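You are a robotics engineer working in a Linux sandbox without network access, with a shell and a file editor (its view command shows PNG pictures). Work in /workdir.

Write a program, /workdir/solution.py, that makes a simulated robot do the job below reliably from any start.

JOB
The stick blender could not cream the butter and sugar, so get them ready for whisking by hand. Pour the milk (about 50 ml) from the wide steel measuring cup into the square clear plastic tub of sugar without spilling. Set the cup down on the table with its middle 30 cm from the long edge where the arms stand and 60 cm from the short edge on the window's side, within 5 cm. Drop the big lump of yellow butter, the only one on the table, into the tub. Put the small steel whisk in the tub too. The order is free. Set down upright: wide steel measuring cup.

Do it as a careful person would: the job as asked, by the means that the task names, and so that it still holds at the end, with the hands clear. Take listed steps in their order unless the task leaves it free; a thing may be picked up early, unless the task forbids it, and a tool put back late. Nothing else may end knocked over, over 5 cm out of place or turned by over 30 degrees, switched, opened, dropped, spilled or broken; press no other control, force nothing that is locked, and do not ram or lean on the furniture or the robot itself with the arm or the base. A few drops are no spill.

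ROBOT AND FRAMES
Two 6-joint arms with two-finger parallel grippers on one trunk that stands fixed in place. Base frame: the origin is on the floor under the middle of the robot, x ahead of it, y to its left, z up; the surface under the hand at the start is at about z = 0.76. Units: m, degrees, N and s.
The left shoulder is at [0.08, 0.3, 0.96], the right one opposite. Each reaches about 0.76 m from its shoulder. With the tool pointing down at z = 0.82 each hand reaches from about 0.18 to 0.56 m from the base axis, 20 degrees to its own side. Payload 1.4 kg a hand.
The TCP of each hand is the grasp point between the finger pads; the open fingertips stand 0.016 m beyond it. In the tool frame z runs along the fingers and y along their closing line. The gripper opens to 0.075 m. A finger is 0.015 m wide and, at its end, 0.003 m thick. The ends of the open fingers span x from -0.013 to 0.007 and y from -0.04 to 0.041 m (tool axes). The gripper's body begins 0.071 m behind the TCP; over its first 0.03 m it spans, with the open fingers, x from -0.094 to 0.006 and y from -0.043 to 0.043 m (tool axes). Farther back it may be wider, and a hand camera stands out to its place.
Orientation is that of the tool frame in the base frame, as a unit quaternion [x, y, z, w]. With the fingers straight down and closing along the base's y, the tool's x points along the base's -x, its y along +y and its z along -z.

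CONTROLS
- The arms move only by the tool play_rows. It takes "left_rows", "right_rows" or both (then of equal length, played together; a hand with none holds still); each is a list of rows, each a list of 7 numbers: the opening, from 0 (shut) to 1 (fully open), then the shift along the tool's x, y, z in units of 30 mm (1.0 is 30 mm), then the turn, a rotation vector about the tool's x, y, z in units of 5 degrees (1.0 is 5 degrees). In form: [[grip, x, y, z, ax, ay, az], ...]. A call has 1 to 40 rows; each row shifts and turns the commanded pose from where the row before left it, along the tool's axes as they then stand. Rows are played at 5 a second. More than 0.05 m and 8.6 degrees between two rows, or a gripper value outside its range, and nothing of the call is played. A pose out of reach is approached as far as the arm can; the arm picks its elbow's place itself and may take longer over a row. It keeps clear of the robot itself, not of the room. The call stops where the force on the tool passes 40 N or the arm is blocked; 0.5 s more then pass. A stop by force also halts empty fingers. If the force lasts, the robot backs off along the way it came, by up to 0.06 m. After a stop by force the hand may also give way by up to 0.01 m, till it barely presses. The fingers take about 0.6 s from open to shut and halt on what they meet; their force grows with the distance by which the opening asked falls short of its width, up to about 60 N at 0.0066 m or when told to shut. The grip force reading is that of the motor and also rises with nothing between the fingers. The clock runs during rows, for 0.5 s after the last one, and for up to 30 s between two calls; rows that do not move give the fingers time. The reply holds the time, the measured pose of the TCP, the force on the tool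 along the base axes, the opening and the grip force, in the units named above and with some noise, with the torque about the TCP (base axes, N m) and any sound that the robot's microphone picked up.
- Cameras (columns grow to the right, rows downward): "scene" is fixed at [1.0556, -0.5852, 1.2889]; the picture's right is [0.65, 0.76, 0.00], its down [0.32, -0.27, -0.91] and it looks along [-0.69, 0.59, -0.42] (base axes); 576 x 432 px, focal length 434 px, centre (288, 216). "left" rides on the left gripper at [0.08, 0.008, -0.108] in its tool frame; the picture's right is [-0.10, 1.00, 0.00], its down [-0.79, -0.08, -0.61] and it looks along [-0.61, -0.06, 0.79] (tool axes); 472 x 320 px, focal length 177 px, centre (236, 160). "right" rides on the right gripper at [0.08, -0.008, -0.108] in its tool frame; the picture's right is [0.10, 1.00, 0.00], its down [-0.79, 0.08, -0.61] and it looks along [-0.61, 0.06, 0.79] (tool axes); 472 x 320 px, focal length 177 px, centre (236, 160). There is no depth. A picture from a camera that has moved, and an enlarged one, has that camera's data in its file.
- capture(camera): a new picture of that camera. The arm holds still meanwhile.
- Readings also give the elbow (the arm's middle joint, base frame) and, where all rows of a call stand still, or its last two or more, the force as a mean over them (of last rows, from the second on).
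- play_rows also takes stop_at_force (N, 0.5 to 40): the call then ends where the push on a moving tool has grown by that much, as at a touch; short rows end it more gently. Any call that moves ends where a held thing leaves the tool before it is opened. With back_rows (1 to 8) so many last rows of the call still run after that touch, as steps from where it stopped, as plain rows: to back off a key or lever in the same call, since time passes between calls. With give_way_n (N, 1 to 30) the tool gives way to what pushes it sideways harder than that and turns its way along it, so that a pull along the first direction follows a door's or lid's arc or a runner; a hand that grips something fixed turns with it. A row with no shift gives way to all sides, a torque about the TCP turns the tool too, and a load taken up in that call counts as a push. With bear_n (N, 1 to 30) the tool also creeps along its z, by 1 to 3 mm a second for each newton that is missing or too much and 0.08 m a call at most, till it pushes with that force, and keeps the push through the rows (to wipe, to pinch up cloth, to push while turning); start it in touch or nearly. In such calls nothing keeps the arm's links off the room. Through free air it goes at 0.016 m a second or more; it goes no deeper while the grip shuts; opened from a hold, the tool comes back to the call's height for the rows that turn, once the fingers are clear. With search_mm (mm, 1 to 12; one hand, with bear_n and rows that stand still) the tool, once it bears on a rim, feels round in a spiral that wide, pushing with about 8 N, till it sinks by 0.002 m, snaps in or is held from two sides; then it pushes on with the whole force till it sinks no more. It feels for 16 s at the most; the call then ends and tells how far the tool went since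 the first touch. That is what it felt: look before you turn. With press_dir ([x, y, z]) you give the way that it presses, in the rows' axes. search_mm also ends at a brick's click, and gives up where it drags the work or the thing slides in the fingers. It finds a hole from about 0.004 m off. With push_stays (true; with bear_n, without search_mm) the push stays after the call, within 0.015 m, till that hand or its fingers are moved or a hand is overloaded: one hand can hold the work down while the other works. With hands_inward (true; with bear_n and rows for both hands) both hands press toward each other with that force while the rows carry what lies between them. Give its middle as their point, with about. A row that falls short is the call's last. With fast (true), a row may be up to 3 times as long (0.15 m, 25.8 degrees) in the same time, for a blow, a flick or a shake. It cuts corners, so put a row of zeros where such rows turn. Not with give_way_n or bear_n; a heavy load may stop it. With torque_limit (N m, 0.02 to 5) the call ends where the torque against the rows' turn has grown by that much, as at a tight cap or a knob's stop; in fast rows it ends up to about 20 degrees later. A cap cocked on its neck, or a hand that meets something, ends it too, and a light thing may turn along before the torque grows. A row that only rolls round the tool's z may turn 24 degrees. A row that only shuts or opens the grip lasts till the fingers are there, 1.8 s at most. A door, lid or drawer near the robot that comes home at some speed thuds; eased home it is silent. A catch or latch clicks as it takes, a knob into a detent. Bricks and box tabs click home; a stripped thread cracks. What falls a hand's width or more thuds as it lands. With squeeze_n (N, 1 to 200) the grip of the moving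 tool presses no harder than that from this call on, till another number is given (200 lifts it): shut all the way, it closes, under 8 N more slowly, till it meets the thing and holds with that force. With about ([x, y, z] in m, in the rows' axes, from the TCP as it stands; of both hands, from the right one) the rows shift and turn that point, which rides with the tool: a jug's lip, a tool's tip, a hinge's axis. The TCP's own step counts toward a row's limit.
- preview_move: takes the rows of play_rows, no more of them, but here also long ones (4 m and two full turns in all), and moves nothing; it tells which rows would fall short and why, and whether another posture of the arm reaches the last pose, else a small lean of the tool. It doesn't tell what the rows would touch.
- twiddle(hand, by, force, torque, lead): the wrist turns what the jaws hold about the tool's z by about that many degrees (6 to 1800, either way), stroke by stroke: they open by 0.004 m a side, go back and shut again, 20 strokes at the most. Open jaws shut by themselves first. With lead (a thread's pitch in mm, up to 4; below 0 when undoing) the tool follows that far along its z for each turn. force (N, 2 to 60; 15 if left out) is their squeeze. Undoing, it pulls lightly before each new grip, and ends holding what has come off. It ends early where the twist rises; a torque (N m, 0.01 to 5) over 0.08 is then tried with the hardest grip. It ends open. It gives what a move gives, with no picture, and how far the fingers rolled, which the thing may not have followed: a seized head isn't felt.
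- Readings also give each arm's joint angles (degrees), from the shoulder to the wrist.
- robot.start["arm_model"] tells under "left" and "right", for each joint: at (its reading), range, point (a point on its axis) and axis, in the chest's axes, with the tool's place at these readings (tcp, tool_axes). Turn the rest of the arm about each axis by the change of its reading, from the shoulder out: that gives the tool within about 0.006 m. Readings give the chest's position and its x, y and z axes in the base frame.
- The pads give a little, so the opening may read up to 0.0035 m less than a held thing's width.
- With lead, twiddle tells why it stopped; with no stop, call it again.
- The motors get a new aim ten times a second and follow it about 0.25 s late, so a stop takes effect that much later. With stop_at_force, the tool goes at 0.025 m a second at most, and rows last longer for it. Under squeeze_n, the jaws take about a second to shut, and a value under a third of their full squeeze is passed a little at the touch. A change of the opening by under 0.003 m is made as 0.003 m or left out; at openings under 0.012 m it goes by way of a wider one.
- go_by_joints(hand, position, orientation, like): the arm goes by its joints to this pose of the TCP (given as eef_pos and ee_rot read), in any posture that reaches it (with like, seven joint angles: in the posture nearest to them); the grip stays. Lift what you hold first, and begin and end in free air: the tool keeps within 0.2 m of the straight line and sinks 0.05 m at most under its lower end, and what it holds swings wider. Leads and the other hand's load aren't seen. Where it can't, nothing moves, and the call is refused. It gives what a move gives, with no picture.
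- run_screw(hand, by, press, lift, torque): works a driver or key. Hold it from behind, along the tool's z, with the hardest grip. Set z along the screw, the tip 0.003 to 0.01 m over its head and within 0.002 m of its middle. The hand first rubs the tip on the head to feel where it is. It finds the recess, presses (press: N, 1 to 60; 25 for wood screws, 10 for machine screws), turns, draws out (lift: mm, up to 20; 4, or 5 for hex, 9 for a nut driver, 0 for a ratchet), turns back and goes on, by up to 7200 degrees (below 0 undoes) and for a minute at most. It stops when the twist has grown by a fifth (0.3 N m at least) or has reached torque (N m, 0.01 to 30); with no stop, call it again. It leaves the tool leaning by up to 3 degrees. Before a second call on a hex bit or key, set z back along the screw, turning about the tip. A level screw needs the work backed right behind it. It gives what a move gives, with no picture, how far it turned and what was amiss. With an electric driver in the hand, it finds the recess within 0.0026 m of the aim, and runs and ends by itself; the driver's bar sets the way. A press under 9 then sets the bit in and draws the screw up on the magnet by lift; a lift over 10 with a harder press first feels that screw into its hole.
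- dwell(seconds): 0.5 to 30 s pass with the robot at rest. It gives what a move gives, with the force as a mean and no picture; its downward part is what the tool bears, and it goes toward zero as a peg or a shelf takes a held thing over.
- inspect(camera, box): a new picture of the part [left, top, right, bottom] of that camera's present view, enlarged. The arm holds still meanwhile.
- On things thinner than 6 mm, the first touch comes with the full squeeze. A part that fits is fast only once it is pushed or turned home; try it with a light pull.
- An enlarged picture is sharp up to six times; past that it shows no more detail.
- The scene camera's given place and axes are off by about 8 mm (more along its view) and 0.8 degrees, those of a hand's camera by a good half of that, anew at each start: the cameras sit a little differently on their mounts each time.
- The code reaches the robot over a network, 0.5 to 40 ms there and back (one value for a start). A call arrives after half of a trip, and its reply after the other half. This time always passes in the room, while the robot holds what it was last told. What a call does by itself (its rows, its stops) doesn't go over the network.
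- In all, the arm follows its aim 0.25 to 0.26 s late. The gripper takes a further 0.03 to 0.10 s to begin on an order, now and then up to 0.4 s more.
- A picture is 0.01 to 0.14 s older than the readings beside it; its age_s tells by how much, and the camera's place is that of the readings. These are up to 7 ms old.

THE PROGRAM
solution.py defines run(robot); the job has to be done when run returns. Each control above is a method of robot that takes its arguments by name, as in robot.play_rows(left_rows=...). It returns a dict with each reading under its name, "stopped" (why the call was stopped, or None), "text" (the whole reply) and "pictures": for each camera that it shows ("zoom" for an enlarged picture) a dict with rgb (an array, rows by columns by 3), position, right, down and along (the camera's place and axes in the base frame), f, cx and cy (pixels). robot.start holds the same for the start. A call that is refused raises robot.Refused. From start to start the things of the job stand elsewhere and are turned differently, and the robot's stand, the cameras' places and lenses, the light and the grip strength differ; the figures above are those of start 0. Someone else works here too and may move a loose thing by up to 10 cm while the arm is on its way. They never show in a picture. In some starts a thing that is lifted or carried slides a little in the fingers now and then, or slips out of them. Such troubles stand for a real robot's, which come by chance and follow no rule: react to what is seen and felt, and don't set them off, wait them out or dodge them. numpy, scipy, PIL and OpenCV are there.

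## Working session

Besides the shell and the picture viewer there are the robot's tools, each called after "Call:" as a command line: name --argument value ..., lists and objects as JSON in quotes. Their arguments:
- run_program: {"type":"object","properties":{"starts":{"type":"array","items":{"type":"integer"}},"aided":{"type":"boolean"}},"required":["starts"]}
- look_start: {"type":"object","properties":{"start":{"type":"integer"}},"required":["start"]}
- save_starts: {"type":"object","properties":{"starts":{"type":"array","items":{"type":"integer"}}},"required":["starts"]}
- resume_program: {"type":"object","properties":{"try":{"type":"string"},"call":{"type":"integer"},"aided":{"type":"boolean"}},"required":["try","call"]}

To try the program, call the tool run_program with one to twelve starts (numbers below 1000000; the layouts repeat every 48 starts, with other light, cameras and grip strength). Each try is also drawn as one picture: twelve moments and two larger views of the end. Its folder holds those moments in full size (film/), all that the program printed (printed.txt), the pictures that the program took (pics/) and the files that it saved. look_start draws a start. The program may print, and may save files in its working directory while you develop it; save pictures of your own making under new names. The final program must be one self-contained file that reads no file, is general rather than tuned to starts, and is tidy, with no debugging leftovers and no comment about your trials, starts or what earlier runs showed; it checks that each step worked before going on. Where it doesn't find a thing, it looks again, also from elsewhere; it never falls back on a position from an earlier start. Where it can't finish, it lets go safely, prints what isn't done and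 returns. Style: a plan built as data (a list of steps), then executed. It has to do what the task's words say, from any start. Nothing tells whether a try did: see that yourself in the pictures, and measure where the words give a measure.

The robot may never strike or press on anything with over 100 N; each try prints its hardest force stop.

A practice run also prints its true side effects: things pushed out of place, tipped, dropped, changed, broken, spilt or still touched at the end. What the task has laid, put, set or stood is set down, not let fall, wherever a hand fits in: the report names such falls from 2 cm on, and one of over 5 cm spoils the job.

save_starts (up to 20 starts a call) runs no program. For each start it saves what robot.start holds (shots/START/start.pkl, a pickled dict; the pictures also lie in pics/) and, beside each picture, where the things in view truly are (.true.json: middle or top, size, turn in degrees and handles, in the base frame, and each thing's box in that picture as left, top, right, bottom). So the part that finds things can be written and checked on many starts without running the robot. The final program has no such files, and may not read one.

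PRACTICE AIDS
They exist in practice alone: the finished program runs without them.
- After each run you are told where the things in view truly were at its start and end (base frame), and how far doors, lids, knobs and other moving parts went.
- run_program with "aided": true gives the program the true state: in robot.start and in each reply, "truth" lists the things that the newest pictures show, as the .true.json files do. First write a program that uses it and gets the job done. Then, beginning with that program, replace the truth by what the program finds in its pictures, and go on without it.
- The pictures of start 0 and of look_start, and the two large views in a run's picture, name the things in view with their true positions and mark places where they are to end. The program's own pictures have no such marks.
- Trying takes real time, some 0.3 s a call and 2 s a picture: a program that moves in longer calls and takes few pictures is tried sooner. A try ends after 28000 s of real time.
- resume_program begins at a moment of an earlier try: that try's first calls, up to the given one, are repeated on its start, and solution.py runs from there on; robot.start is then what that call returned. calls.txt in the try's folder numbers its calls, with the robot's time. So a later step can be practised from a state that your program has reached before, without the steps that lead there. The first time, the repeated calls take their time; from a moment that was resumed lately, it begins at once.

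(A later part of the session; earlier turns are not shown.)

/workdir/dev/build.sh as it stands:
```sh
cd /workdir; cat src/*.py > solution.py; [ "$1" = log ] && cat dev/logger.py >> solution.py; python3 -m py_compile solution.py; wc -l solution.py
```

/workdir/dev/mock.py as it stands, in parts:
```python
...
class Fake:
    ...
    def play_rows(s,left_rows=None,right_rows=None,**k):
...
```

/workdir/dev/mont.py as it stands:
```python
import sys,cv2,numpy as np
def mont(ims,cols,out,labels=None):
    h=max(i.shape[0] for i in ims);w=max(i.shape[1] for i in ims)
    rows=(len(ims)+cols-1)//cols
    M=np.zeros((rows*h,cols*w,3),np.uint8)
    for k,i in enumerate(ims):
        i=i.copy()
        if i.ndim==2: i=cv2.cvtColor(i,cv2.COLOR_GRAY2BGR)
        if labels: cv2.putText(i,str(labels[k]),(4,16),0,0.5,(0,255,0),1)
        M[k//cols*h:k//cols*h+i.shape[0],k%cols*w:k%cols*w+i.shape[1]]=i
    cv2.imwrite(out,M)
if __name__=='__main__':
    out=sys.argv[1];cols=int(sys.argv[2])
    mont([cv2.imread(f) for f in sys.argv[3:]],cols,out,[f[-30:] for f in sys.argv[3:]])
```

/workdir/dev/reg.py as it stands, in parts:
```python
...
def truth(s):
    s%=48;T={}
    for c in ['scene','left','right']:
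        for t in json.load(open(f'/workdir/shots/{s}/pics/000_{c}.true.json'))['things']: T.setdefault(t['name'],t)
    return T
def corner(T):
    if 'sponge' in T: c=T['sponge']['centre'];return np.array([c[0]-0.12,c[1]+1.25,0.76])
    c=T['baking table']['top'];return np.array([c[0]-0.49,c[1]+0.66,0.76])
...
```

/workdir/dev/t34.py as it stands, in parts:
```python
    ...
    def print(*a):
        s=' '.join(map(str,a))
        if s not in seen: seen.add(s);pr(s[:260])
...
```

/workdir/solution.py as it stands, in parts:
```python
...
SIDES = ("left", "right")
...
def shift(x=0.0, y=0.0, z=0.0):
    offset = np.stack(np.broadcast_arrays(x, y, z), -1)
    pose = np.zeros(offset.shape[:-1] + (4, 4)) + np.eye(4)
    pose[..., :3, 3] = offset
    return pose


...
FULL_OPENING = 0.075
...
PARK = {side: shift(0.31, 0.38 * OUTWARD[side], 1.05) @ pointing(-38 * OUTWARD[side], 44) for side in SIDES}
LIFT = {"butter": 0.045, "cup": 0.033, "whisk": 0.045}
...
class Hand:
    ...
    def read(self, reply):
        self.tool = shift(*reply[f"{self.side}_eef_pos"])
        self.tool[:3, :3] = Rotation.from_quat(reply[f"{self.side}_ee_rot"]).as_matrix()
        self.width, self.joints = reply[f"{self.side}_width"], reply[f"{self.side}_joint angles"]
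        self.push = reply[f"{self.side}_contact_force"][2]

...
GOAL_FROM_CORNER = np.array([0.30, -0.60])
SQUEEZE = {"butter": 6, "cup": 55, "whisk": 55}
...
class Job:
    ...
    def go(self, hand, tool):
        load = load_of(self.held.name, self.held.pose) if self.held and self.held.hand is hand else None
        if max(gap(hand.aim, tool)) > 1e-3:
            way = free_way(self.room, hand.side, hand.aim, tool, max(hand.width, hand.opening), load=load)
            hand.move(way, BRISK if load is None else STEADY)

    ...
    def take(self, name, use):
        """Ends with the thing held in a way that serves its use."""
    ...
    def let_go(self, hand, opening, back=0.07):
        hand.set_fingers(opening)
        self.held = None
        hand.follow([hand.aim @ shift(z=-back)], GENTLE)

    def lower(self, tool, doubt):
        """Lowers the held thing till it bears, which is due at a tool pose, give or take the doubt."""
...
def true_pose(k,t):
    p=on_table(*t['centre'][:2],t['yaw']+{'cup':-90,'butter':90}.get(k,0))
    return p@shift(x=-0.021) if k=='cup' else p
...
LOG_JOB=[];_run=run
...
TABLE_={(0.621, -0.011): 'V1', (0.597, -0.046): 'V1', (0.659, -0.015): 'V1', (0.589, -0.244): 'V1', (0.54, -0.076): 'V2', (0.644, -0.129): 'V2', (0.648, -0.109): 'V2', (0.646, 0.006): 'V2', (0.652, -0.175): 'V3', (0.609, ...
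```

Call:
run_program --starts '[0,1,2,19,3,4,5,18,23,20,8,9]' --aided true

```text
start 0: the program ran to its end; ended at 65 s after 39 calls; force stops 0; side effects: butter broken; picture: runs/014_start0/film.png
truly, at the start (base frame, m): butter piece middle [0.394, 0.04, 0.789], turned -161.0 degrees; clear plastic tub middle [0.621, -0.011, 0.831], turned 4.0 degrees; wide steel measuring cup middle [0.411, 0.188, 0.808], turned -75.0 degrees; baking table top [0.77, 0.09, 0.76], turned -90.0 degrees; small steel whisk middle [0.602, -0.268, 0.783], turned -1.0 degrees; sponge middle [0.4, -0.5, 0.776]; kitchen scale tare button middle [0.609, 0.365, 0.779], slid to -0.0 (shut 0.0, open 0.002); kitchen scale middle [0.695, 0.42, 0.769], turned -90.0 degrees; large glass mixing bowl middle [0.704, -0.517, 0.813], turned -90.0 degrees; steel serving spoon middle [0.752, -0.51, 0.833], turned -173.0 degrees; dial middle [0.61, 0.65, 0.808], turned to 0.0 degrees (shut 0.0, open 355.0); kitchen timer middle [0.61, 0.65, 0.777], turned -90.0 degrees; salt mill plunger middle [0.768, -0.099, 0.878], slid to -0.0 (shut 0.0, open 0.016); steel salt mill middle [0.768, -0.099, 0.812], turned -90.0 degrees
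truly, at the end (base frame, m): butter piece middle [0.402, 0.04, 0.789], turned -161.0 degrees; clear plastic tub middle [0.621, -0.011, 0.831], turned 4.0 degrees; wide steel measuring cup middle [0.411, 0.188, 0.808], turned -75.0 degrees; baking table top [0.77, 0.09, 0.76], turned -90.0 degrees; small steel whisk middle [0.602, -0.268, 0.783], turned -1.0 degrees; sponge middle [0.4, -0.5, 0.776]; steel salt mill middle [0.768, -0.099, 0.812], turned -90.0 degrees; salt mill plunger middle [0.768, -0.099, 0.878], slid to -0.0 (shut 0.0, open 0.016)
truly, parts that move: kitchen scale tare button slides from 0 (shut) to 2 (open) mm: -0 at the start, -0 to -0 on the way, -0 at the end; dial turns from 0 (shut) to 355 (open) degrees: 0 at the start, 0 to 0 on the way, 0 at the end; salt mill plunger slides from 0 (shut) to 16 (open) mm: -0 at the start, -0 to -0 on the way, -0 at the end
mode V1
34.9 | 35.2/6.5(2.3s) | 34.6/9.2(2.6s) | 35.5/5.5(2.1s) | 34.6/8.6(2.2s) | 34.6/8.0(2.1s) | 35.5/4.1(2.2s) | 31.3/7.5(3.8s) | 31.3/8.2(2.6s) | 31.7/6.2(2.2s) | 31.8/6.3(2.2s)

start 1: the program ran to its end; ended at 64 s after 40 calls; force stops 0; side effects: none; picture: runs/014_start1/film.png
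truly, at the start (base frame, m): butter piece middle [0.417, -0.109, 0.789], turned -175.0 degrees; clear plastic tub middle [0.597, -0.046, 0.831], turned -129.0 degrees; wide steel measuring cup middle [0.404, -0.02, 0.808], turned 91.0 degrees; baking table top [0.72, 0.04, 0.76], turned -90.0 degrees; small steel whisk middle [0.318, -0.321, 0.783], turned 48.0 degrees; kitchen scale tare button middle [0.559, 0.315, 0.779], slid to -0.0 (shut 0.0, open 0.002); sponge middle [0.35, -0.55, 0.776]; kitchen scale middle [0.645, 0.37, 0.769], turned -90.0 degrees; dial middle [0.56, 0.6, 0.808], turned to 0.0 degrees (shut 0.0, open 355.0); salt mill plunger middle [0.718, -0.149, 0.878], slid to -0.0 (shut 0.0, open 0.016); kitchen timer middle [0.56, 0.6, 0.777], turned -90.0 degrees; steel salt mill middle [0.718, -0.149, 0.812], turned -90.0 degrees; large glass mixing bowl middle [0.654, -0.567, 0.813], turned -90.0 degrees; steel serving spoon middle [0.702, -0.56, 0.833], turned -173.0 degrees; strawberry middle [0.776, -0.24, 0.781], turned 8.0 degrees; silicone spatula middle [0.69, 0.6, 0.766], turned -90.0 degrees
truly, at the end (base frame, m): butter piece middle [0.42, -0.107, 0.789], turned -172.0 degrees; clear plastic tub middle [0.597, -0.046, 0.831], turned -129.0 degrees; wide steel measuring cup middle [0.404, -0.02, 0.808], turned 91.0 degrees; small steel whisk middle [0.318, -0.321, 0.783], turned 48.0 degrees; steel salt mill middle [0.718, -0.149, 0.812], turned -90.0 degrees; salt mill plunger middle [0.718, -0.149, 0.878], slid to -0.0 (shut 0.0, open 0.016); kitchen scale tare button middle [0.559, 0.315, 0.779], slid to -0.0 (shut 0.0, open 0.002); strawberry middle [0.776, -0.24, 0.781], turned 8.0 degrees; strawberry middle [0.806,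 -0.199, 0.797], turned -40.0 degrees; strawberry middle [0.797, -0.272, 0.78], turned -134.0 degrees; dial middle [0.56, 0.6, 0.808], turned to 0.0 degrees (shut 0.0, open 355.0); strawberry middle [0.827, -0.225, 0.804], turned 44.0 degrees; teal dish middle [0.826, -0.225, 0.781], turned -90.0 degrees; strawberry middle [0.841, -0.194, 0.805], turned 156.0 degrees; kitchen timer middle [0.56, 0.6, 0.777], turned -90.0 degrees; kitchen scale middle [0.645, 0.37, 0.769], turned -90.0 degrees
truly, parts that move: kitchen scale tare button slides from 0 (shut) to 2 (open) mm: -0 at the start, -0 to -0 on the way, -0 at the end; dial turns from 0 (shut) to 355 (open) degrees: 0 at the start, 0 to 0 on the way, 0 at the end; salt mill plunger slides from 0 (shut) to 16 (open) mm: -0 at the start, -0 to -0 on the way, -0 at the end
mode V1
33.0 | 33.6/7.3(2.1s) | 34.6/4.1(1.9s) | 34.6/4.0(1.9s) | 33.6/6.5(2.1s) | 33.6/7.0(2.1s) | 33.6/6.9(2.1s) | 33.9/5.7(2.1s) | 33.3/7.4(2.4s) | 33.9/4.0(2.1s) | 33.6/5.7(2.1s)

start 2: the program ran to its end; ended at 63 s after 40 calls; force stops 0; side effects: none; picture: runs/014_start2/film.png
truly, at the start (base frame, m): butter piece middle [0.394, -0.17, 0.789], turned -147.0 degrees; clear plastic tub middle [0.659, -0.015, 0.831], turned -109.0 degrees; wide steel measuring cup middle [0.427, 0.165, 0.808], turned 31.0 degrees; small steel whisk middle [0.482, -0.085, 0.783], turned -94.0 degrees; sponge middle [0.4, -0.45, 0.776]; large glass mixing bowl middle [0.704, -0.467, 0.813], turned -90.0 degrees; kitchen scale middle [0.695, 0.47, 0.769], turned -90.0 degrees; steel serving spoon middle [0.752, -0.46, 0.833], turned -173.0 degrees; salt mill plunger middle [0.768, -0.049, 0.878], slid to -0.0 (shut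 0.0, open 0.016)
truly, at the end (base frame, m): butter piece middle [0.39, -0.172, 0.789], turned -144.0 degrees; clear plastic tub middle [0.659, -0.015, 0.831], turned -109.0 degrees; wide steel measuring cup middle [0.427, 0.165, 0.808], turned 31.0 degrees; small steel whisk middle [0.482, -0.085, 0.783], turned -94.0 degrees; sponge middle [0.4, -0.45, 0.776]; steel salt mill middle [0.768, -0.049, 0.812], turned -90.0 degrees; salt mill plunger middle [0.768, -0.049, 0.878], slid to -0.0 (shut 0.0, open 0.016); large glass mixing bowl middle [0.704, -0.467, 0.813], turned -90.0 degrees; steel serving spoon middle [0.752, -0.46, 0.833], turned -173.0 degrees; strawberry middle [0.826, -0.14, 0.781], turned 8.0 degrees
truly, parts that move: salt mill plunger slides from 0 (shut) to 16 (open) mm: -0 at the start, -0 to -0 on the way, -0 at the end
mode V1
33.4 | 33.8/6.1(2.0s) | 33.6/6.3(2.1s) | 33.8/4.4(1.9s) | 33.8/4.9(2.0s) | 33.6/5.6(2.1s) | 33.1/7.3(2.4s) | 32.9/8.3(2.1s) | 33.6/4.7(1.9s) | 33.6/4.2(1.9s) | 33.1/5.5(1.9s)

start 19: the program ran to its end; ended at 63 s after 40 calls; force stops 0; side effects: butter broken; picture: runs/014_start19/film.png
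truly, at the start (base frame, m): butter piece middle [0.33, -0.171, 0.789], turned 111.0 degrees; clear plastic tub middle [0.589, -0.244, 0.831], turned 80.0 degrees; wide steel measuring cup middle [0.43, 0.024, 0.808], turned 71.0 degrees; small steel whisk middle [0.357, -0.371, 0.783], turned -81.0 degrees; kitchen scale tare button middle [0.559, 0.315, 0.779], slid to -0.0 (shut 0.0, open 0.002); sponge middle [0.35, -0.55, 0.776]; kitchen scale middle [0.645, 0.37, 0.769], turned -90.0 degrees; dial middle [0.56, 0.6, 0.808], turned to 0.0 degrees (shut 0.0, open 355.0); salt mill plunger middle [0.718, -0.149, 0.878], slid to -0.0 (shut 0.0, open 0.016); kitchen timer middle [0.56, 0.6, 0.777], turned -90.0 degrees; steel salt mill middle [0.718, -0.149, 0.812], turned -90.0 degrees; large glass mixing bowl middle [0.654, -0.567, 0.813], turned -90.0 degrees; steel serving spoon middle [0.702, -0.56, 0.833], turned -173.0 degrees; strawberry middle [0.776, -0.24, 0.781], turned 8.0 degrees; strawberry middle [0.78, -0.196, 0.781], turned 33.0 degrees; silicone spatula middle [0.69, 0.6, 0.766], turned -90.0 degrees
truly, at the end (base frame, m): butter piece middle [0.33, -0.169, 0.789], turned 111.0 degrees; clear plastic tub middle [0.589, -0.244, 0.831], turned 80.0 degrees; wide steel measuring cup middle [0.43, 0.024, 0.808], turned 71.0 degrees; small steel whisk middle [0.357, -0.371, 0.783], turned -81.0 degrees; kitchen scale tare button middle [0.559, 0.315, 0.779], slid to -0.0 (shut 0.0, open 0.002); sponge middle [0.35, -0.55, 0.776]; steel salt mill middle [0.718, -0.149, 0.812], turned -90.0 degrees; salt mill plunger middle [0.718, -0.149, 0.878], slid to -0.0 (shut 0.0, open 0.016); dial middle [0.56, 0.6, 0.808], turned to 0.0 degrees (shut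 0.0, open 355.0); kitchen timer middle [0.56, 0.6, 0.777], turned -90.0 degrees; kitchen scale middle [0.645, 0.37, 0.769], turned -90.0 degrees
truly, parts that move: kitchen scale tare button slides from 0 (shut) to 2 (open) mm: -0 at the start, -0 to -0 on the way, -0 at the end; dial turns from 0 (shut) to 355 (open) degrees: 0 at the start, 0 to 0 on the way, 0 at the end; salt mill plunger slides from 0 (shut) to 16 (open) mm: -0 at the start, -0 to -0 on the way, -0 at the end
mode V1
34.4 | 34.8/7.2(2.1s) | 35.2/5.5(2.1s) | 34.8/6.5(2.4s) | 35.2/5.8(2.4s) | 35.2/5.1(2.2s) | 35.2/6.2(1.9s) | 31.6/7.5(2.7s) | 32.4/4.1(2.1s) | 31.2/8.5(2.0s) | 32.0/5.9(2.4s)

start 3: the program ran to its end; ended at 103 s after 88 calls; force stops 0; side effects: butter broken; picture: runs/014_start3/film.png
truly, at the start (base frame, m): butter piece middle [0.428, 0.005, 0.789], turned -150.0 degrees; clear plastic tub middle [0.54, -0.076, 0.831], turned 7.0 degrees; wide steel measuring cup middle [0.539, 0.086, 0.808], turned 150.0 degrees; small steel whisk middle [0.559, -0.356, 0.783], turned -88.0 degrees; sponge middle [0.45, -0.5, 0.776]; kitchen scale tare button middle [0.659, 0.365, 0.779], slid to -0.0 (shut 0.0, open 0.002); kitchen scale middle [0.745, 0.42, 0.769], turned -90.0 degrees; large glass mixing bowl middle [0.754, -0.517, 0.813], turned -90.0 degrees; steel serving spoon middle [0.802, -0.51, 0.833], turned -173.0 degrees; dial middle [0.66, 0.65, 0.808], turned to 0.0 degrees (shut 0.0, open 355.0); kitchen timer middle [0.66, 0.65, 0.777], turned -90.0 degrees
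truly, at the end (base frame, m): butter piece middle [0.449, -0.008, 0.789], turned -148.0 degrees; clear plastic tub middle [0.54, -0.076, 0.831], turned 7.0 degrees; wide steel measuring cup middle [0.539, 0.086, 0.808], turned 150.0 degrees; small steel whisk middle [0.559, -0.356, 0.783], turned -88.0 degrees; salt mill plunger middle [0.818, -0.099, 0.878], slid to -0.0 (shut 0.0, open 0.016); steel salt mill middle [0.818, -0.099, 0.812], turned -90.0 degrees; kitchen scale tare button middle [0.659, 0.365, 0.779], slid to -0.0 (shut 0.0, open 0.002)
truly, parts that move: kitchen scale tare button slides from 0 (shut) to 2 (open) mm: -0 at the start, -0 to -0 on the way, -0 at the end; dial turns from 0 (shut) to 355 (open) degrees: 0 at the start, 0 to 0 on the way, 0 at the end; salt mill plunger slides from 0 (shut) to 16 (open) mm: -0 at the start, -0 to -0 on the way, -0 at the end
mode V2
34.7 | @35.1 30.0/27.3 30.8/6.3 | @28.9 29.7/7.2 29.7/7.8 | @31.2 30.7/5.3 30.7/5.5 | @27.9 26.9/8.1 26.9/7.5 | @27.3 27.3/7.4 27.3/6.7 | @24.8 25.3/3.6 25.3/3.7 | @26.1 24.7/6.8 24.7/7.0 | @20.9 21.8/8.2 21.8/7.9 | @21.5 21.8/5.7 21.8/5.3 | @22.3 21.1/5.9 21.1/6.2

start 4: the program ran to its end; ended at 89 s after 72 calls; force stops 0; side effects: butter broken; picture: runs/014_start4/film.png
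truly, at the start (base frame, m): butter piece middle [0.325, -0.06, 0.789], turned -94.0 degrees; clear plastic tub middle [0.644, -0.129, 0.831], turned 34.0 degrees; wide steel measuring cup middle [0.334, 0.162, 0.808], turned -40.0 degrees; baking table top [0.77, 0.09, 0.76], turned -90.0 degrees; small steel whisk middle [0.452, -0.301, 0.783], turned 23.0 degrees; sponge middle [0.4, -0.5, 0.776]; kitchen scale tare button middle [0.609, 0.365, 0.779], slid to -0.0 (shut 0.0, open 0.002); kitchen scale middle [0.695, 0.42, 0.769], turned -90.0 degrees; large glass mixing bowl middle [0.704, -0.517, 0.813], turned -90.0 degrees; steel serving spoon middle [0.752, -0.51, 0.833], turned -173.0 degrees; dial middle [0.61, 0.65, 0.808], turned to 0.0 degrees (shut 0.0, open 355.0); kitchen timer middle [0.61, 0.65, 0.777], turned -90.0 degrees; salt mill plunger middle [0.768, -0.099, 0.878], slid to -0.0 (shut 0.0, open 0.016); steel salt mill middle [0.768, -0.099, 0.812], turned -90.0 degrees
truly, at the end (base frame, m): butter piece middle [0.324, -0.059, 0.789], turned -97.0 degrees; clear plastic tub middle [0.644, -0.129, 0.831], turned 34.0 degrees; wide steel measuring cup middle [0.334, 0.162, 0.808], turned -40.0 degrees; baking table top [0.77, 0.09, 0.76], turned -90.0 degrees; small steel whisk middle [0.452, -0.301, 0.783], turned 23.0 degrees; kitchen scale tare button middle [0.609, 0.365, 0.779], slid to -0.0 (shut 0.0, open 0.002)
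truly, parts that move: kitchen scale tare button slides from 0 (shut) to 2 (open) mm: -0 at the start, -0 to -0 on the way, -0 at the end; dial turns from 0 (shut) to 355 (open) degrees: 0 at the start, 0 to 0 on the way, 0 at the end; salt mill plunger slides from 0 (shut) to 16 (open) mm: -0 at the start, -0 to -0 on the way, -0 at the end
mode V2
32.9 | @34.6 34.3/3.0 34.3/3.2 | @30.2 29.3/8.0 29.4/8.0 | @28.5 30.1/4.6 30.1/4.6 | @30.4 30.1/5.1 30.1/4.3 | @30.3 30.1/5.0 30.0/5.1 | @29.5 30.4/3.2 30.4/3.9 | @27.7 29.5/8.1 29.5/7.4 | @30.5 29.7/7.0 29.7/6.5 | @30.0 29.8/5.7 29.8/5.8 | @26.8 27.9/3.6 27.9/3.6

start 5: the program ran to its end; ended at 113 s after 94 calls; force stops 0; side effects: butter broken; picture: runs/014_start5/film.png
truly, at the start (base frame, m): butter piece middle [0.491, -0.022, 0.789], turned 12.0 degrees; clear plastic tub middle [0.648, -0.109, 0.831], turned 18.0 degrees; wide steel measuring cup middle [0.469, 0.205, 0.808], turned -69.0 degrees; baking table top [0.77, 0.09, 0.76], turned -90.0 degrees; small steel whisk middle [0.547, -0.297, 0.783], turned 140.0 degrees; sponge middle [0.4, -0.5, 0.776]; kitchen scale tare button middle [0.609, 0.365, 0.779], slid to -0.0 (shut 0.0, open 0.002); kitchen scale middle [0.695, 0.42, 0.769], turned -90.0 degrees; large glass mixing bowl middle [0.704, -0.517, 0.813], turned -90.0 degrees; steel serving spoon middle [0.752, -0.51, 0.833], turned -173.0 degrees; dial middle [0.61, 0.65, 0.808], turned to 0.0 degrees (shut 0.0, open 355.0); salt mill plunger middle [0.768, -0.099, 0.878], slid to -0.0 (shut 0.0, open 0.016); kitchen timer middle [0.61, 0.65, 0.777], turned -90.0 degrees; steel salt mill middle [0.768, -0.099, 0.812], turned -90.0 degrees
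truly, at the end (base frame, m): butter piece middle [0.456, 0.061, 0.789], turned 20.0 degrees; clear plastic tub middle [0.648, -0.109, 0.831], turned 18.0 degrees; wide steel measuring cup middle [0.469, 0.205, 0.808], turned -69.0 degrees; baking table top [0.77, 0.09, 0.76], turned -90.0 degrees; small steel whisk middle [0.547, -0.297, 0.783], turned 140.0 degrees; steel salt mill middle [0.768, -0.099, 0.812], turned -90.0 degrees; salt mill plunger middle [0.768, -0.099, 0.878], slid to -0.0 (shut 0.0, open 0.016); green flour bag middle [0.85, 0.154, 0.872]; kitchen scale middle [0.695, 0.42, 0.769], turned -90.0 degrees
truly, parts that move: kitchen scale tare button slides from 0 (shut) to 2 (open) mm: -0 at the start, -0 to -0 on the way, -0 at the end; dial turns from 0 (shut) to 355 (open) degrees: 0 at the start, 0 to 0 on the way, 0 at the end; salt mill plunger slides from 0 (shut) to 16 (open) mm: -0 at the start, -0 to -0 on the way, -0 at the end
mode V2
35.4 | @37.1 36.3/5.0 36.3/4.4 | @36.0 35.6/14.8 34.3/6.3 | @28.0 27.3/9.6 27.5/7.3 | @28.0 27.7/6.9 27.9/5.7 | @26.5 27.5/6.9 27.5/7.6 | @29.3 28.4/4.0 28.4/4.5 | @27.0 27.5/4.0 27.7/5.3 | @25.3 27.3/7.6 27.3/7.6 | @26.2 27.5/8.0 27.5/7.8 | @26.0 27.5/8.3 27.5/8.0

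start 18: the program ran to its end; ended at 102 s after 82 calls; force stops 0; side effects: butter broken; picture: runs/014_start18/film.png
truly, at the start (base frame, m): butter piece middle [0.307, -0.043, 0.789], turned 62.0 degrees; clear plastic tub middle [0.646, 0.006, 0.831], turned -97.0 degrees; wide steel measuring cup middle [0.371, 0.06, 0.808], turned -145.0 degrees; baking table top [0.77, 0.09, 0.76], turned -90.0 degrees; small steel whisk middle [0.598, -0.191, 0.783], turned -51.0 degrees; sponge middle [0.4, -0.5, 0.776]; kitchen scale tare button middle [0.609, 0.365, 0.779], slid to -0.0 (shut 0.0, open 0.002); kitchen scale middle [0.695, 0.42, 0.769], turned -90.0 degrees; large glass mixing bowl middle [0.704, -0.517, 0.813], turned -90.0 degrees; steel serving spoon middle [0.752, -0.51, 0.833], turned -173.0 degrees; dial middle [0.61, 0.65, 0.808], turned to 0.0 degrees (shut 0.0, open 355.0); kitchen timer middle [0.61, 0.65, 0.777], turned -90.0 degrees; salt mill plunger middle [0.768, -0.099, 0.878], slid to -0.0 (shut 0.0, open 0.016); steel salt mill middle [0.768, -0.099, 0.812], turned -90.0 degrees
truly, at the end (base frame, m): butter piece middle [0.31, -0.04, 0.789], turned 61.0 degrees; clear plastic tub middle [0.646, 0.006, 0.831], turned -97.0 degrees; wide steel measuring cup middle [0.371, 0.06, 0.808], turned -145.0 degrees; baking table top [0.77, 0.09, 0.76], turned -90.0 degrees; small steel whisk middle [0.598, -0.191, 0.783], turned -51.0 degrees; kitchen scale tare button middle [0.609, 0.365, 0.779], slid to -0.0 (shut 0.0, open 0.002)
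truly, parts that move: kitchen scale tare button slides from 0 (shut) to 2 (open) mm: -0 at the start, -0 to -0 on the way, -0 at the end; dial turns from 0 (shut) to 355 (open) degrees: 0 at the start, 0 to 0 on the way, 0 at the end; salt mill plunger slides from 0 (shut) to 16 (open) mm: -0 at the start, -0 to -0 on the way, -0 at the end
mode V2
33.0 | @34.0 34.1/5.2 34.1/5.2 | @33.7 34.1/5.0 34.1/5.0 | @26.4 27.5/5.3 27.5/5.7 | @26.3 23.1/34.6 24.2/9.0 | @25.1 24.0/11.2 24.4/7.2 | @24.3 25.3/3.2 25.3/2.6 | @24.7 22.0/37.3 23.5/7.4 | @23.9 23.8/6.6 23.8/6.2 | @22.3 23.5/6.5 23.5/6.9 | @24.9 24.2/3.7 24.2/4.1

start 23: the program ran to its end; ended at 103 s after 85 calls; force stops 0; side effects: butter broken; picture: runs/014_start23/film.png
truly, at the start (base frame, m): butter piece middle [0.394, -0.093, 0.789], turned -4.0 degrees; clear plastic tub middle [0.652, -0.175, 0.831], turned 62.0 degrees; wide steel measuring cup middle [0.541, -0.012, 0.808], turned -24.0 degrees; baking table top [0.82, 0.04, 0.76], turned -90.0 degrees; small steel whisk middle [0.422, -0.322, 0.783], turned 40.0 degrees; sponge middle [0.45, -0.55, 0.776]; kitchen scale tare button middle [0.659, 0.315, 0.779], slid to -0.0 (shut 0.0, open 0.002); kitchen scale middle [0.745, 0.37, 0.769], turned -90.0 degrees; dial middle [0.66, 0.6, 0.808], turned to 0.0 degrees (shut 0.0, open 355.0); kitchen timer middle [0.66, 0.6, 0.777], turned -90.0 degrees; salt mill plunger middle [0.818, -0.149, 0.878], slid to -0.0 (shut 0.0, open 0.016)
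truly, at the end (base frame, m): butter piece middle [0.391, -0.093, 0.789], turned -4.0 degrees; clear plastic tub middle [0.652, -0.175, 0.831], turned 62.0 degrees; wide steel measuring cup middle [0.541, -0.012, 0.808], turned -24.0 degrees; small steel whisk middle [0.422, -0.322, 0.783], turned 40.0 degrees; steel salt mill middle [0.818, -0.149, 0.812], turned -90.0 degrees; salt mill plunger middle [0.818, -0.149, 0.878], slid to -0.0 (shut 0.0, open 0.016)
truly, parts that move: kitchen scale tare button slides from 0 (shut) to 2 (open) mm: -0 at the start, -0 to -0 on the way, -0 at the end; dial turns from 0 (shut) to 355 (open) degrees: 0 at the start, 0 to 0 on the way, 0 at the end; salt mill plunger slides from 0 (shut) to 16 (open) mm: -0 at the start, -0 to -0 on the way, -0 at the end
mode V3
34.5 | @34.7 34.8/6.1 34.8/6.7 | @34.7 33.9/11.6 33.4/7.2 | @33.9 34.1/3.7 34.1/3.6 | @33.7 34.1/3.2 31.9/7.1 | @31.0 31.7/6.9 31.7/7.3 | @31.8 31.7/7.4 31.7/6.6 | @33.0 32.6/3.4 32.6/4.0 | @31.2 31.7/7.1 31.7/7.3 | @31.5 31.9/6.1 31.9/6.5 | @32.3 32.1/5.8 32.1/5.5

start 20: the program ran to its end; ended at 127 s after 105 calls; force stops 0; side effects: butter broken; picture: runs/014_start20/film.png
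truly, at the start (base frame, m): butter piece middle [0.462, -0.054, 0.789], turned -24.0 degrees; clear plastic tub middle [0.609, 0.008, 0.831], turned 108.0 degrees; wide steel measuring cup middle [0.407, 0.116, 0.808], turned -178.0 degrees; baking table top [0.82, 0.14, 0.76], turned -90.0 degrees; small steel whisk middle [0.519, -0.318, 0.783], turned 155.0 degrees; sponge middle [0.45, -0.45, 0.776]; large glass mixing bowl middle [0.754, -0.467, 0.813], turned -90.0 degrees; kitchen scale middle [0.745, 0.47, 0.769], turned -90.0 degrees; steel serving spoon middle [0.802, -0.46, 0.833], turned -173.0 degrees
truly, at the end (base frame, m): butter piece middle [0.465, -0.06, 0.789], turned -12.0 degrees; clear plastic tub middle [0.609, 0.008, 0.831], turned 108.0 degrees; wide steel measuring cup middle [0.407, 0.116, 0.808], turned -178.0 degrees; baking table top [0.82, 0.14, 0.76], turned -90.0 degrees; small steel whisk middle [0.519, -0.318, 0.783], turned 155.0 degrees; sponge middle [0.45, -0.45, 0.776]; steel salt mill middle [0.818, -0.049, 0.812], turned -90.0 degrees; salt mill plunger middle [0.818, -0.049, 0.878], slid to -0.0 (shut 0.0, open 0.016)
truly, parts that move: salt mill plunger slides from 0 (shut) to 16 (open) mm: -0 at the start, -0 to -0 on the way, -0 at the end
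mode V3
35.8 | @36.1 30.9/22.9 32.0/4.6 | @32.3 32.5/3.8 32.5/3.8 | @31.7 32.4/3.7 32.4/4.1 | @31.3 32.5/3.9 32.5/3.4 | @30.4 29.8/3.3 29.8/3.1 | @29.8 29.4/4.4 29.4/3.9 | @29.2 29.3/5.0 29.3/5.4 | @27.5 26.8/6.0 26.7/6.0 | @26.6 26.9/6.0 26.9/5.6 | @26.7 25.9/38.4 24.1/7.6

start 8: the program ran to its end; ended at 37 s after 24 calls; force stops 0; side effects: butter broken; picture: runs/014_start8/film.png
truly, at the start (base frame, m): butter piece middle [0.302, -0.105, 0.789], turned 11.0 degrees; clear plastic tub middle [0.539, -0.11, 0.831], turned -133.0 degrees; wide steel measuring cup middle [0.447, 0.132, 0.808], turned 69.0 degrees; small steel whisk middle [0.403, -0.358, 0.783], turned -120.0 degrees; kitchen scale tare button middle [0.609, 0.315, 0.779], slid to -0.0 (shut 0.0, open 0.002); sponge middle [0.4, -0.55, 0.776]; kitchen scale middle [0.695, 0.37, 0.769], turned -90.0 degrees; dial middle [0.61, 0.6, 0.808], turned to 0.0 degrees (shut 0.0, open 355.0); kitchen timer middle [0.61, 0.6, 0.777], turned -90.0 degrees; salt mill plunger middle [0.768, -0.149, 0.878], slid to -0.0 (shut 0.0, open 0.016); steel salt mill middle [0.768, -0.149, 0.812], turned -90.0 degrees; large glass mixing bowl middle [0.704, -0.567, 0.813], turned -90.0 degrees; steel serving spoon middle [0.752, -0.56, 0.833], turned -173.0 degrees; strawberry middle [0.826, -0.24, 0.781], turned 8.0 degrees; silicone spatula middle [0.74, 0.6, 0.766], turned -90.0 degrees
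truly, at the end (base frame, m): butter piece middle [0.301, -0.104, 0.789], turned 11.0 degrees; clear plastic tub middle [0.539, -0.11, 0.831], turned -133.0 degrees; wide steel measuring cup middle [0.447, 0.132, 0.808], turned 69.0 degrees; small steel whisk middle [0.403, -0.358, 0.783], turned -120.0 degrees; kitchen scale tare button middle [0.609, 0.315, 0.779], slid to -0.0 (shut 0.0, open 0.002); dial middle [0.61, 0.6, 0.808], turned to 0.0 degrees (shut 0.0, open 355.0)
truly, parts that move: kitchen scale tare button slides from 0 (shut) to 2 (open) mm: -0 at the start, -0 to -0 on the way, -0 at the end; dial turns from 0 (shut) to 355 (open) degrees: 0 at the start, 0 to 0 on the way, 0 at the end; salt mill plunger slides from 0 (shut) to 16 (open) mm: -0 at the start, -0 to -0 on the way, -0 at the end
mode 25
33.8 | 31.7/21.8 | 30.6/21.5

start 9: the program ran to its end; ended at 35 s after 23 calls; force stops 0; side effects: butter broken; picture: runs/014_start9/film.png
truly, at the start (base frame, m): butter piece middle [0.448, -0.146, 0.789], turned -104.0 degrees; clear plastic tub middle [0.601, -0.047, 0.831], turned 68.0 degrees; wide steel measuring cup middle [0.351, 0.017, 0.808], turned -137.0 degrees; small steel whisk middle [0.453, -0.307, 0.783], turned -62.0 degrees; kitchen scale tare button middle [0.609, 0.315, 0.779], slid to -0.0 (shut 0.0, open 0.002); sponge middle [0.4, -0.55, 0.776]; kitchen scale middle [0.695, 0.37, 0.769], turned -90.0 degrees; dial middle [0.61, 0.6, 0.808], turned to 0.0 degrees (shut 0.0, open 355.0); kitchen timer middle [0.61, 0.6, 0.777], turned -90.0 degrees; salt mill plunger middle [0.768, -0.149, 0.878], slid to -0.0 (shut 0.0, open 0.016); steel salt mill middle [0.768, -0.149, 0.812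], turned -90.0 degrees; large glass mixing bowl middle [0.704, -0.567, 0.813], turned -90.0 degrees; steel serving spoon middle [0.752, -0.56, 0.833], turned -173.0 degrees; silicone spatula middle [0.74, 0.6, 0.766], turned -90.0 degrees
truly, at the end (base frame, m): butter piece middle [0.448, -0.145, 0.789], turned -102.0 degrees; clear plastic tub middle [0.601, -0.047, 0.831], turned 68.0 degrees; wide steel measuring cup middle [0.351, 0.017, 0.808], turned -137.0 degrees; small steel whisk middle [0.453, -0.307, 0.783], turned -62.0 degrees; steel salt mill middle [0.768, -0.149, 0.812], turned -90.0 degrees; salt mill plunger middle [0.768, -0.149, 0.878], slid to -0.0 (shut 0.0, open 0.016); sponge middle [0.4, -0.55, 0.776]; kitchen scale tare button middle [0.609, 0.315, 0.779], slid to -0.0 (shut 0.0, open 0.002); strawberry middle [0.856, -0.172, 0.78], turned -70.0 degrees; strawberry middle [0.856, -0.199, 0.797], turned -40.0 degrees; dial middle [0.61, 0.6, 0.808], turned to 0.0 degrees (shut 0.0, open 355.0)
truly, parts that move: kitchen scale tare button slides from 0 (shut) to 2 (open) mm: -0 at the start, -0 to -0 on the way, -0 at the end; dial turns from 0 (shut) to 355 (open) degrees: 0 at the start, 0 to 0 on the way, 0 at the end; salt mill plunger slides from 0 (shut) to 16 (open) mm: -0 at the start, -0 to -0 on the way, -0 at the end
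mode 34
34.1 | 28.3/24.7 | 24.7/27.3
```

```bash
cd /workdir; cat > dev/exp3.py <<'E'


# ======== experiment: stepwise closing
def _run(robot):
    job=Job(robot);LOG_JOB.append(job);T=dict(robot.T)
    job.room.things={k:true_pose(k,t) for k,t in T.items()};job.room.edge=robot.corner[0];job.room.goal=robot.corner+GOAL_FROM_CORNER
    key=min(TABLE_,key=lambda k:np.linalg.norm(np.subtract(k,T['tub']['centre'][:2])));mode=TABLE_[key];print('mode',mode)
    for side in SIDES: job.go(job.hands[side],PARK[side])
    SQUEEZE['butter']=10
    job.take('butter',None);name,hand,pose,opening=job.held
    job.lower(shift(z=-LIFT['butter'])@hand.tool,0.008);job.held=None
    rng=np.random.default_rng(int(key[0]*1000));w0=hand.width
    def rows(ws,**k):
        t=robot.t;o=robot.play_rows(**{hand.side+'_rows':[[float(w/FULL_OPENING),0,0,0,0,0,0] for w in ws]},**k);hand.read(o)
        return o[hand.side+'_grasp_force'],f"{hand.width*1000:.1f}/{o[hand.side+'_grasp_force']:.0f}"
    out=[f'{w0*1000:.1f}']
    for _ in range(24 if mode in('V4','V6') else 45):
        w=w0+0.005+rng.uniform(0,0.0032);rows([w])
        if mode in('V4','V6'):
            f=0;out.append('|')
            while f<3.5 and w>0.02:
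                w-=0.0032
                f,t=rows([w],squeeze_n=200)
            out+=[f'@{w*1000:.1f}',t]
            if mode=='V6': out.append(rows([0,0],squeeze_n=4)[1])
        else: out.append(rows([0,0],squeeze_n=mode)[1])
    print(*out)
    job.let_go(hand,opening)
E
python3 - <<'E'
import sys;sys.path.insert(0,'/workdir/dev')
from reg import truth
M={2:'V4',9:'V4',20:'V6',3:9,18:9,23:13}
D={tuple(truth(s)['clear plastic tub']['centre'][:2]):m for s,m in M.items()}
open('/workdir/dev/exp3.py','a').write(f'TABLE_={D}\n');print(D)
E
sh dev/build.sh log; cat dev/exp3.py >> solution.py; python3 -m py_compile solution.py
```

```text
{(0.659, -0.015): 'V4', (0.601, -0.047): 'V4', (0.609, 0.008): 'V6', (0.54, -0.076): 9, (0.646, 0.006): 9, (0.652, -0.175): 13}
1651 solution.py
```

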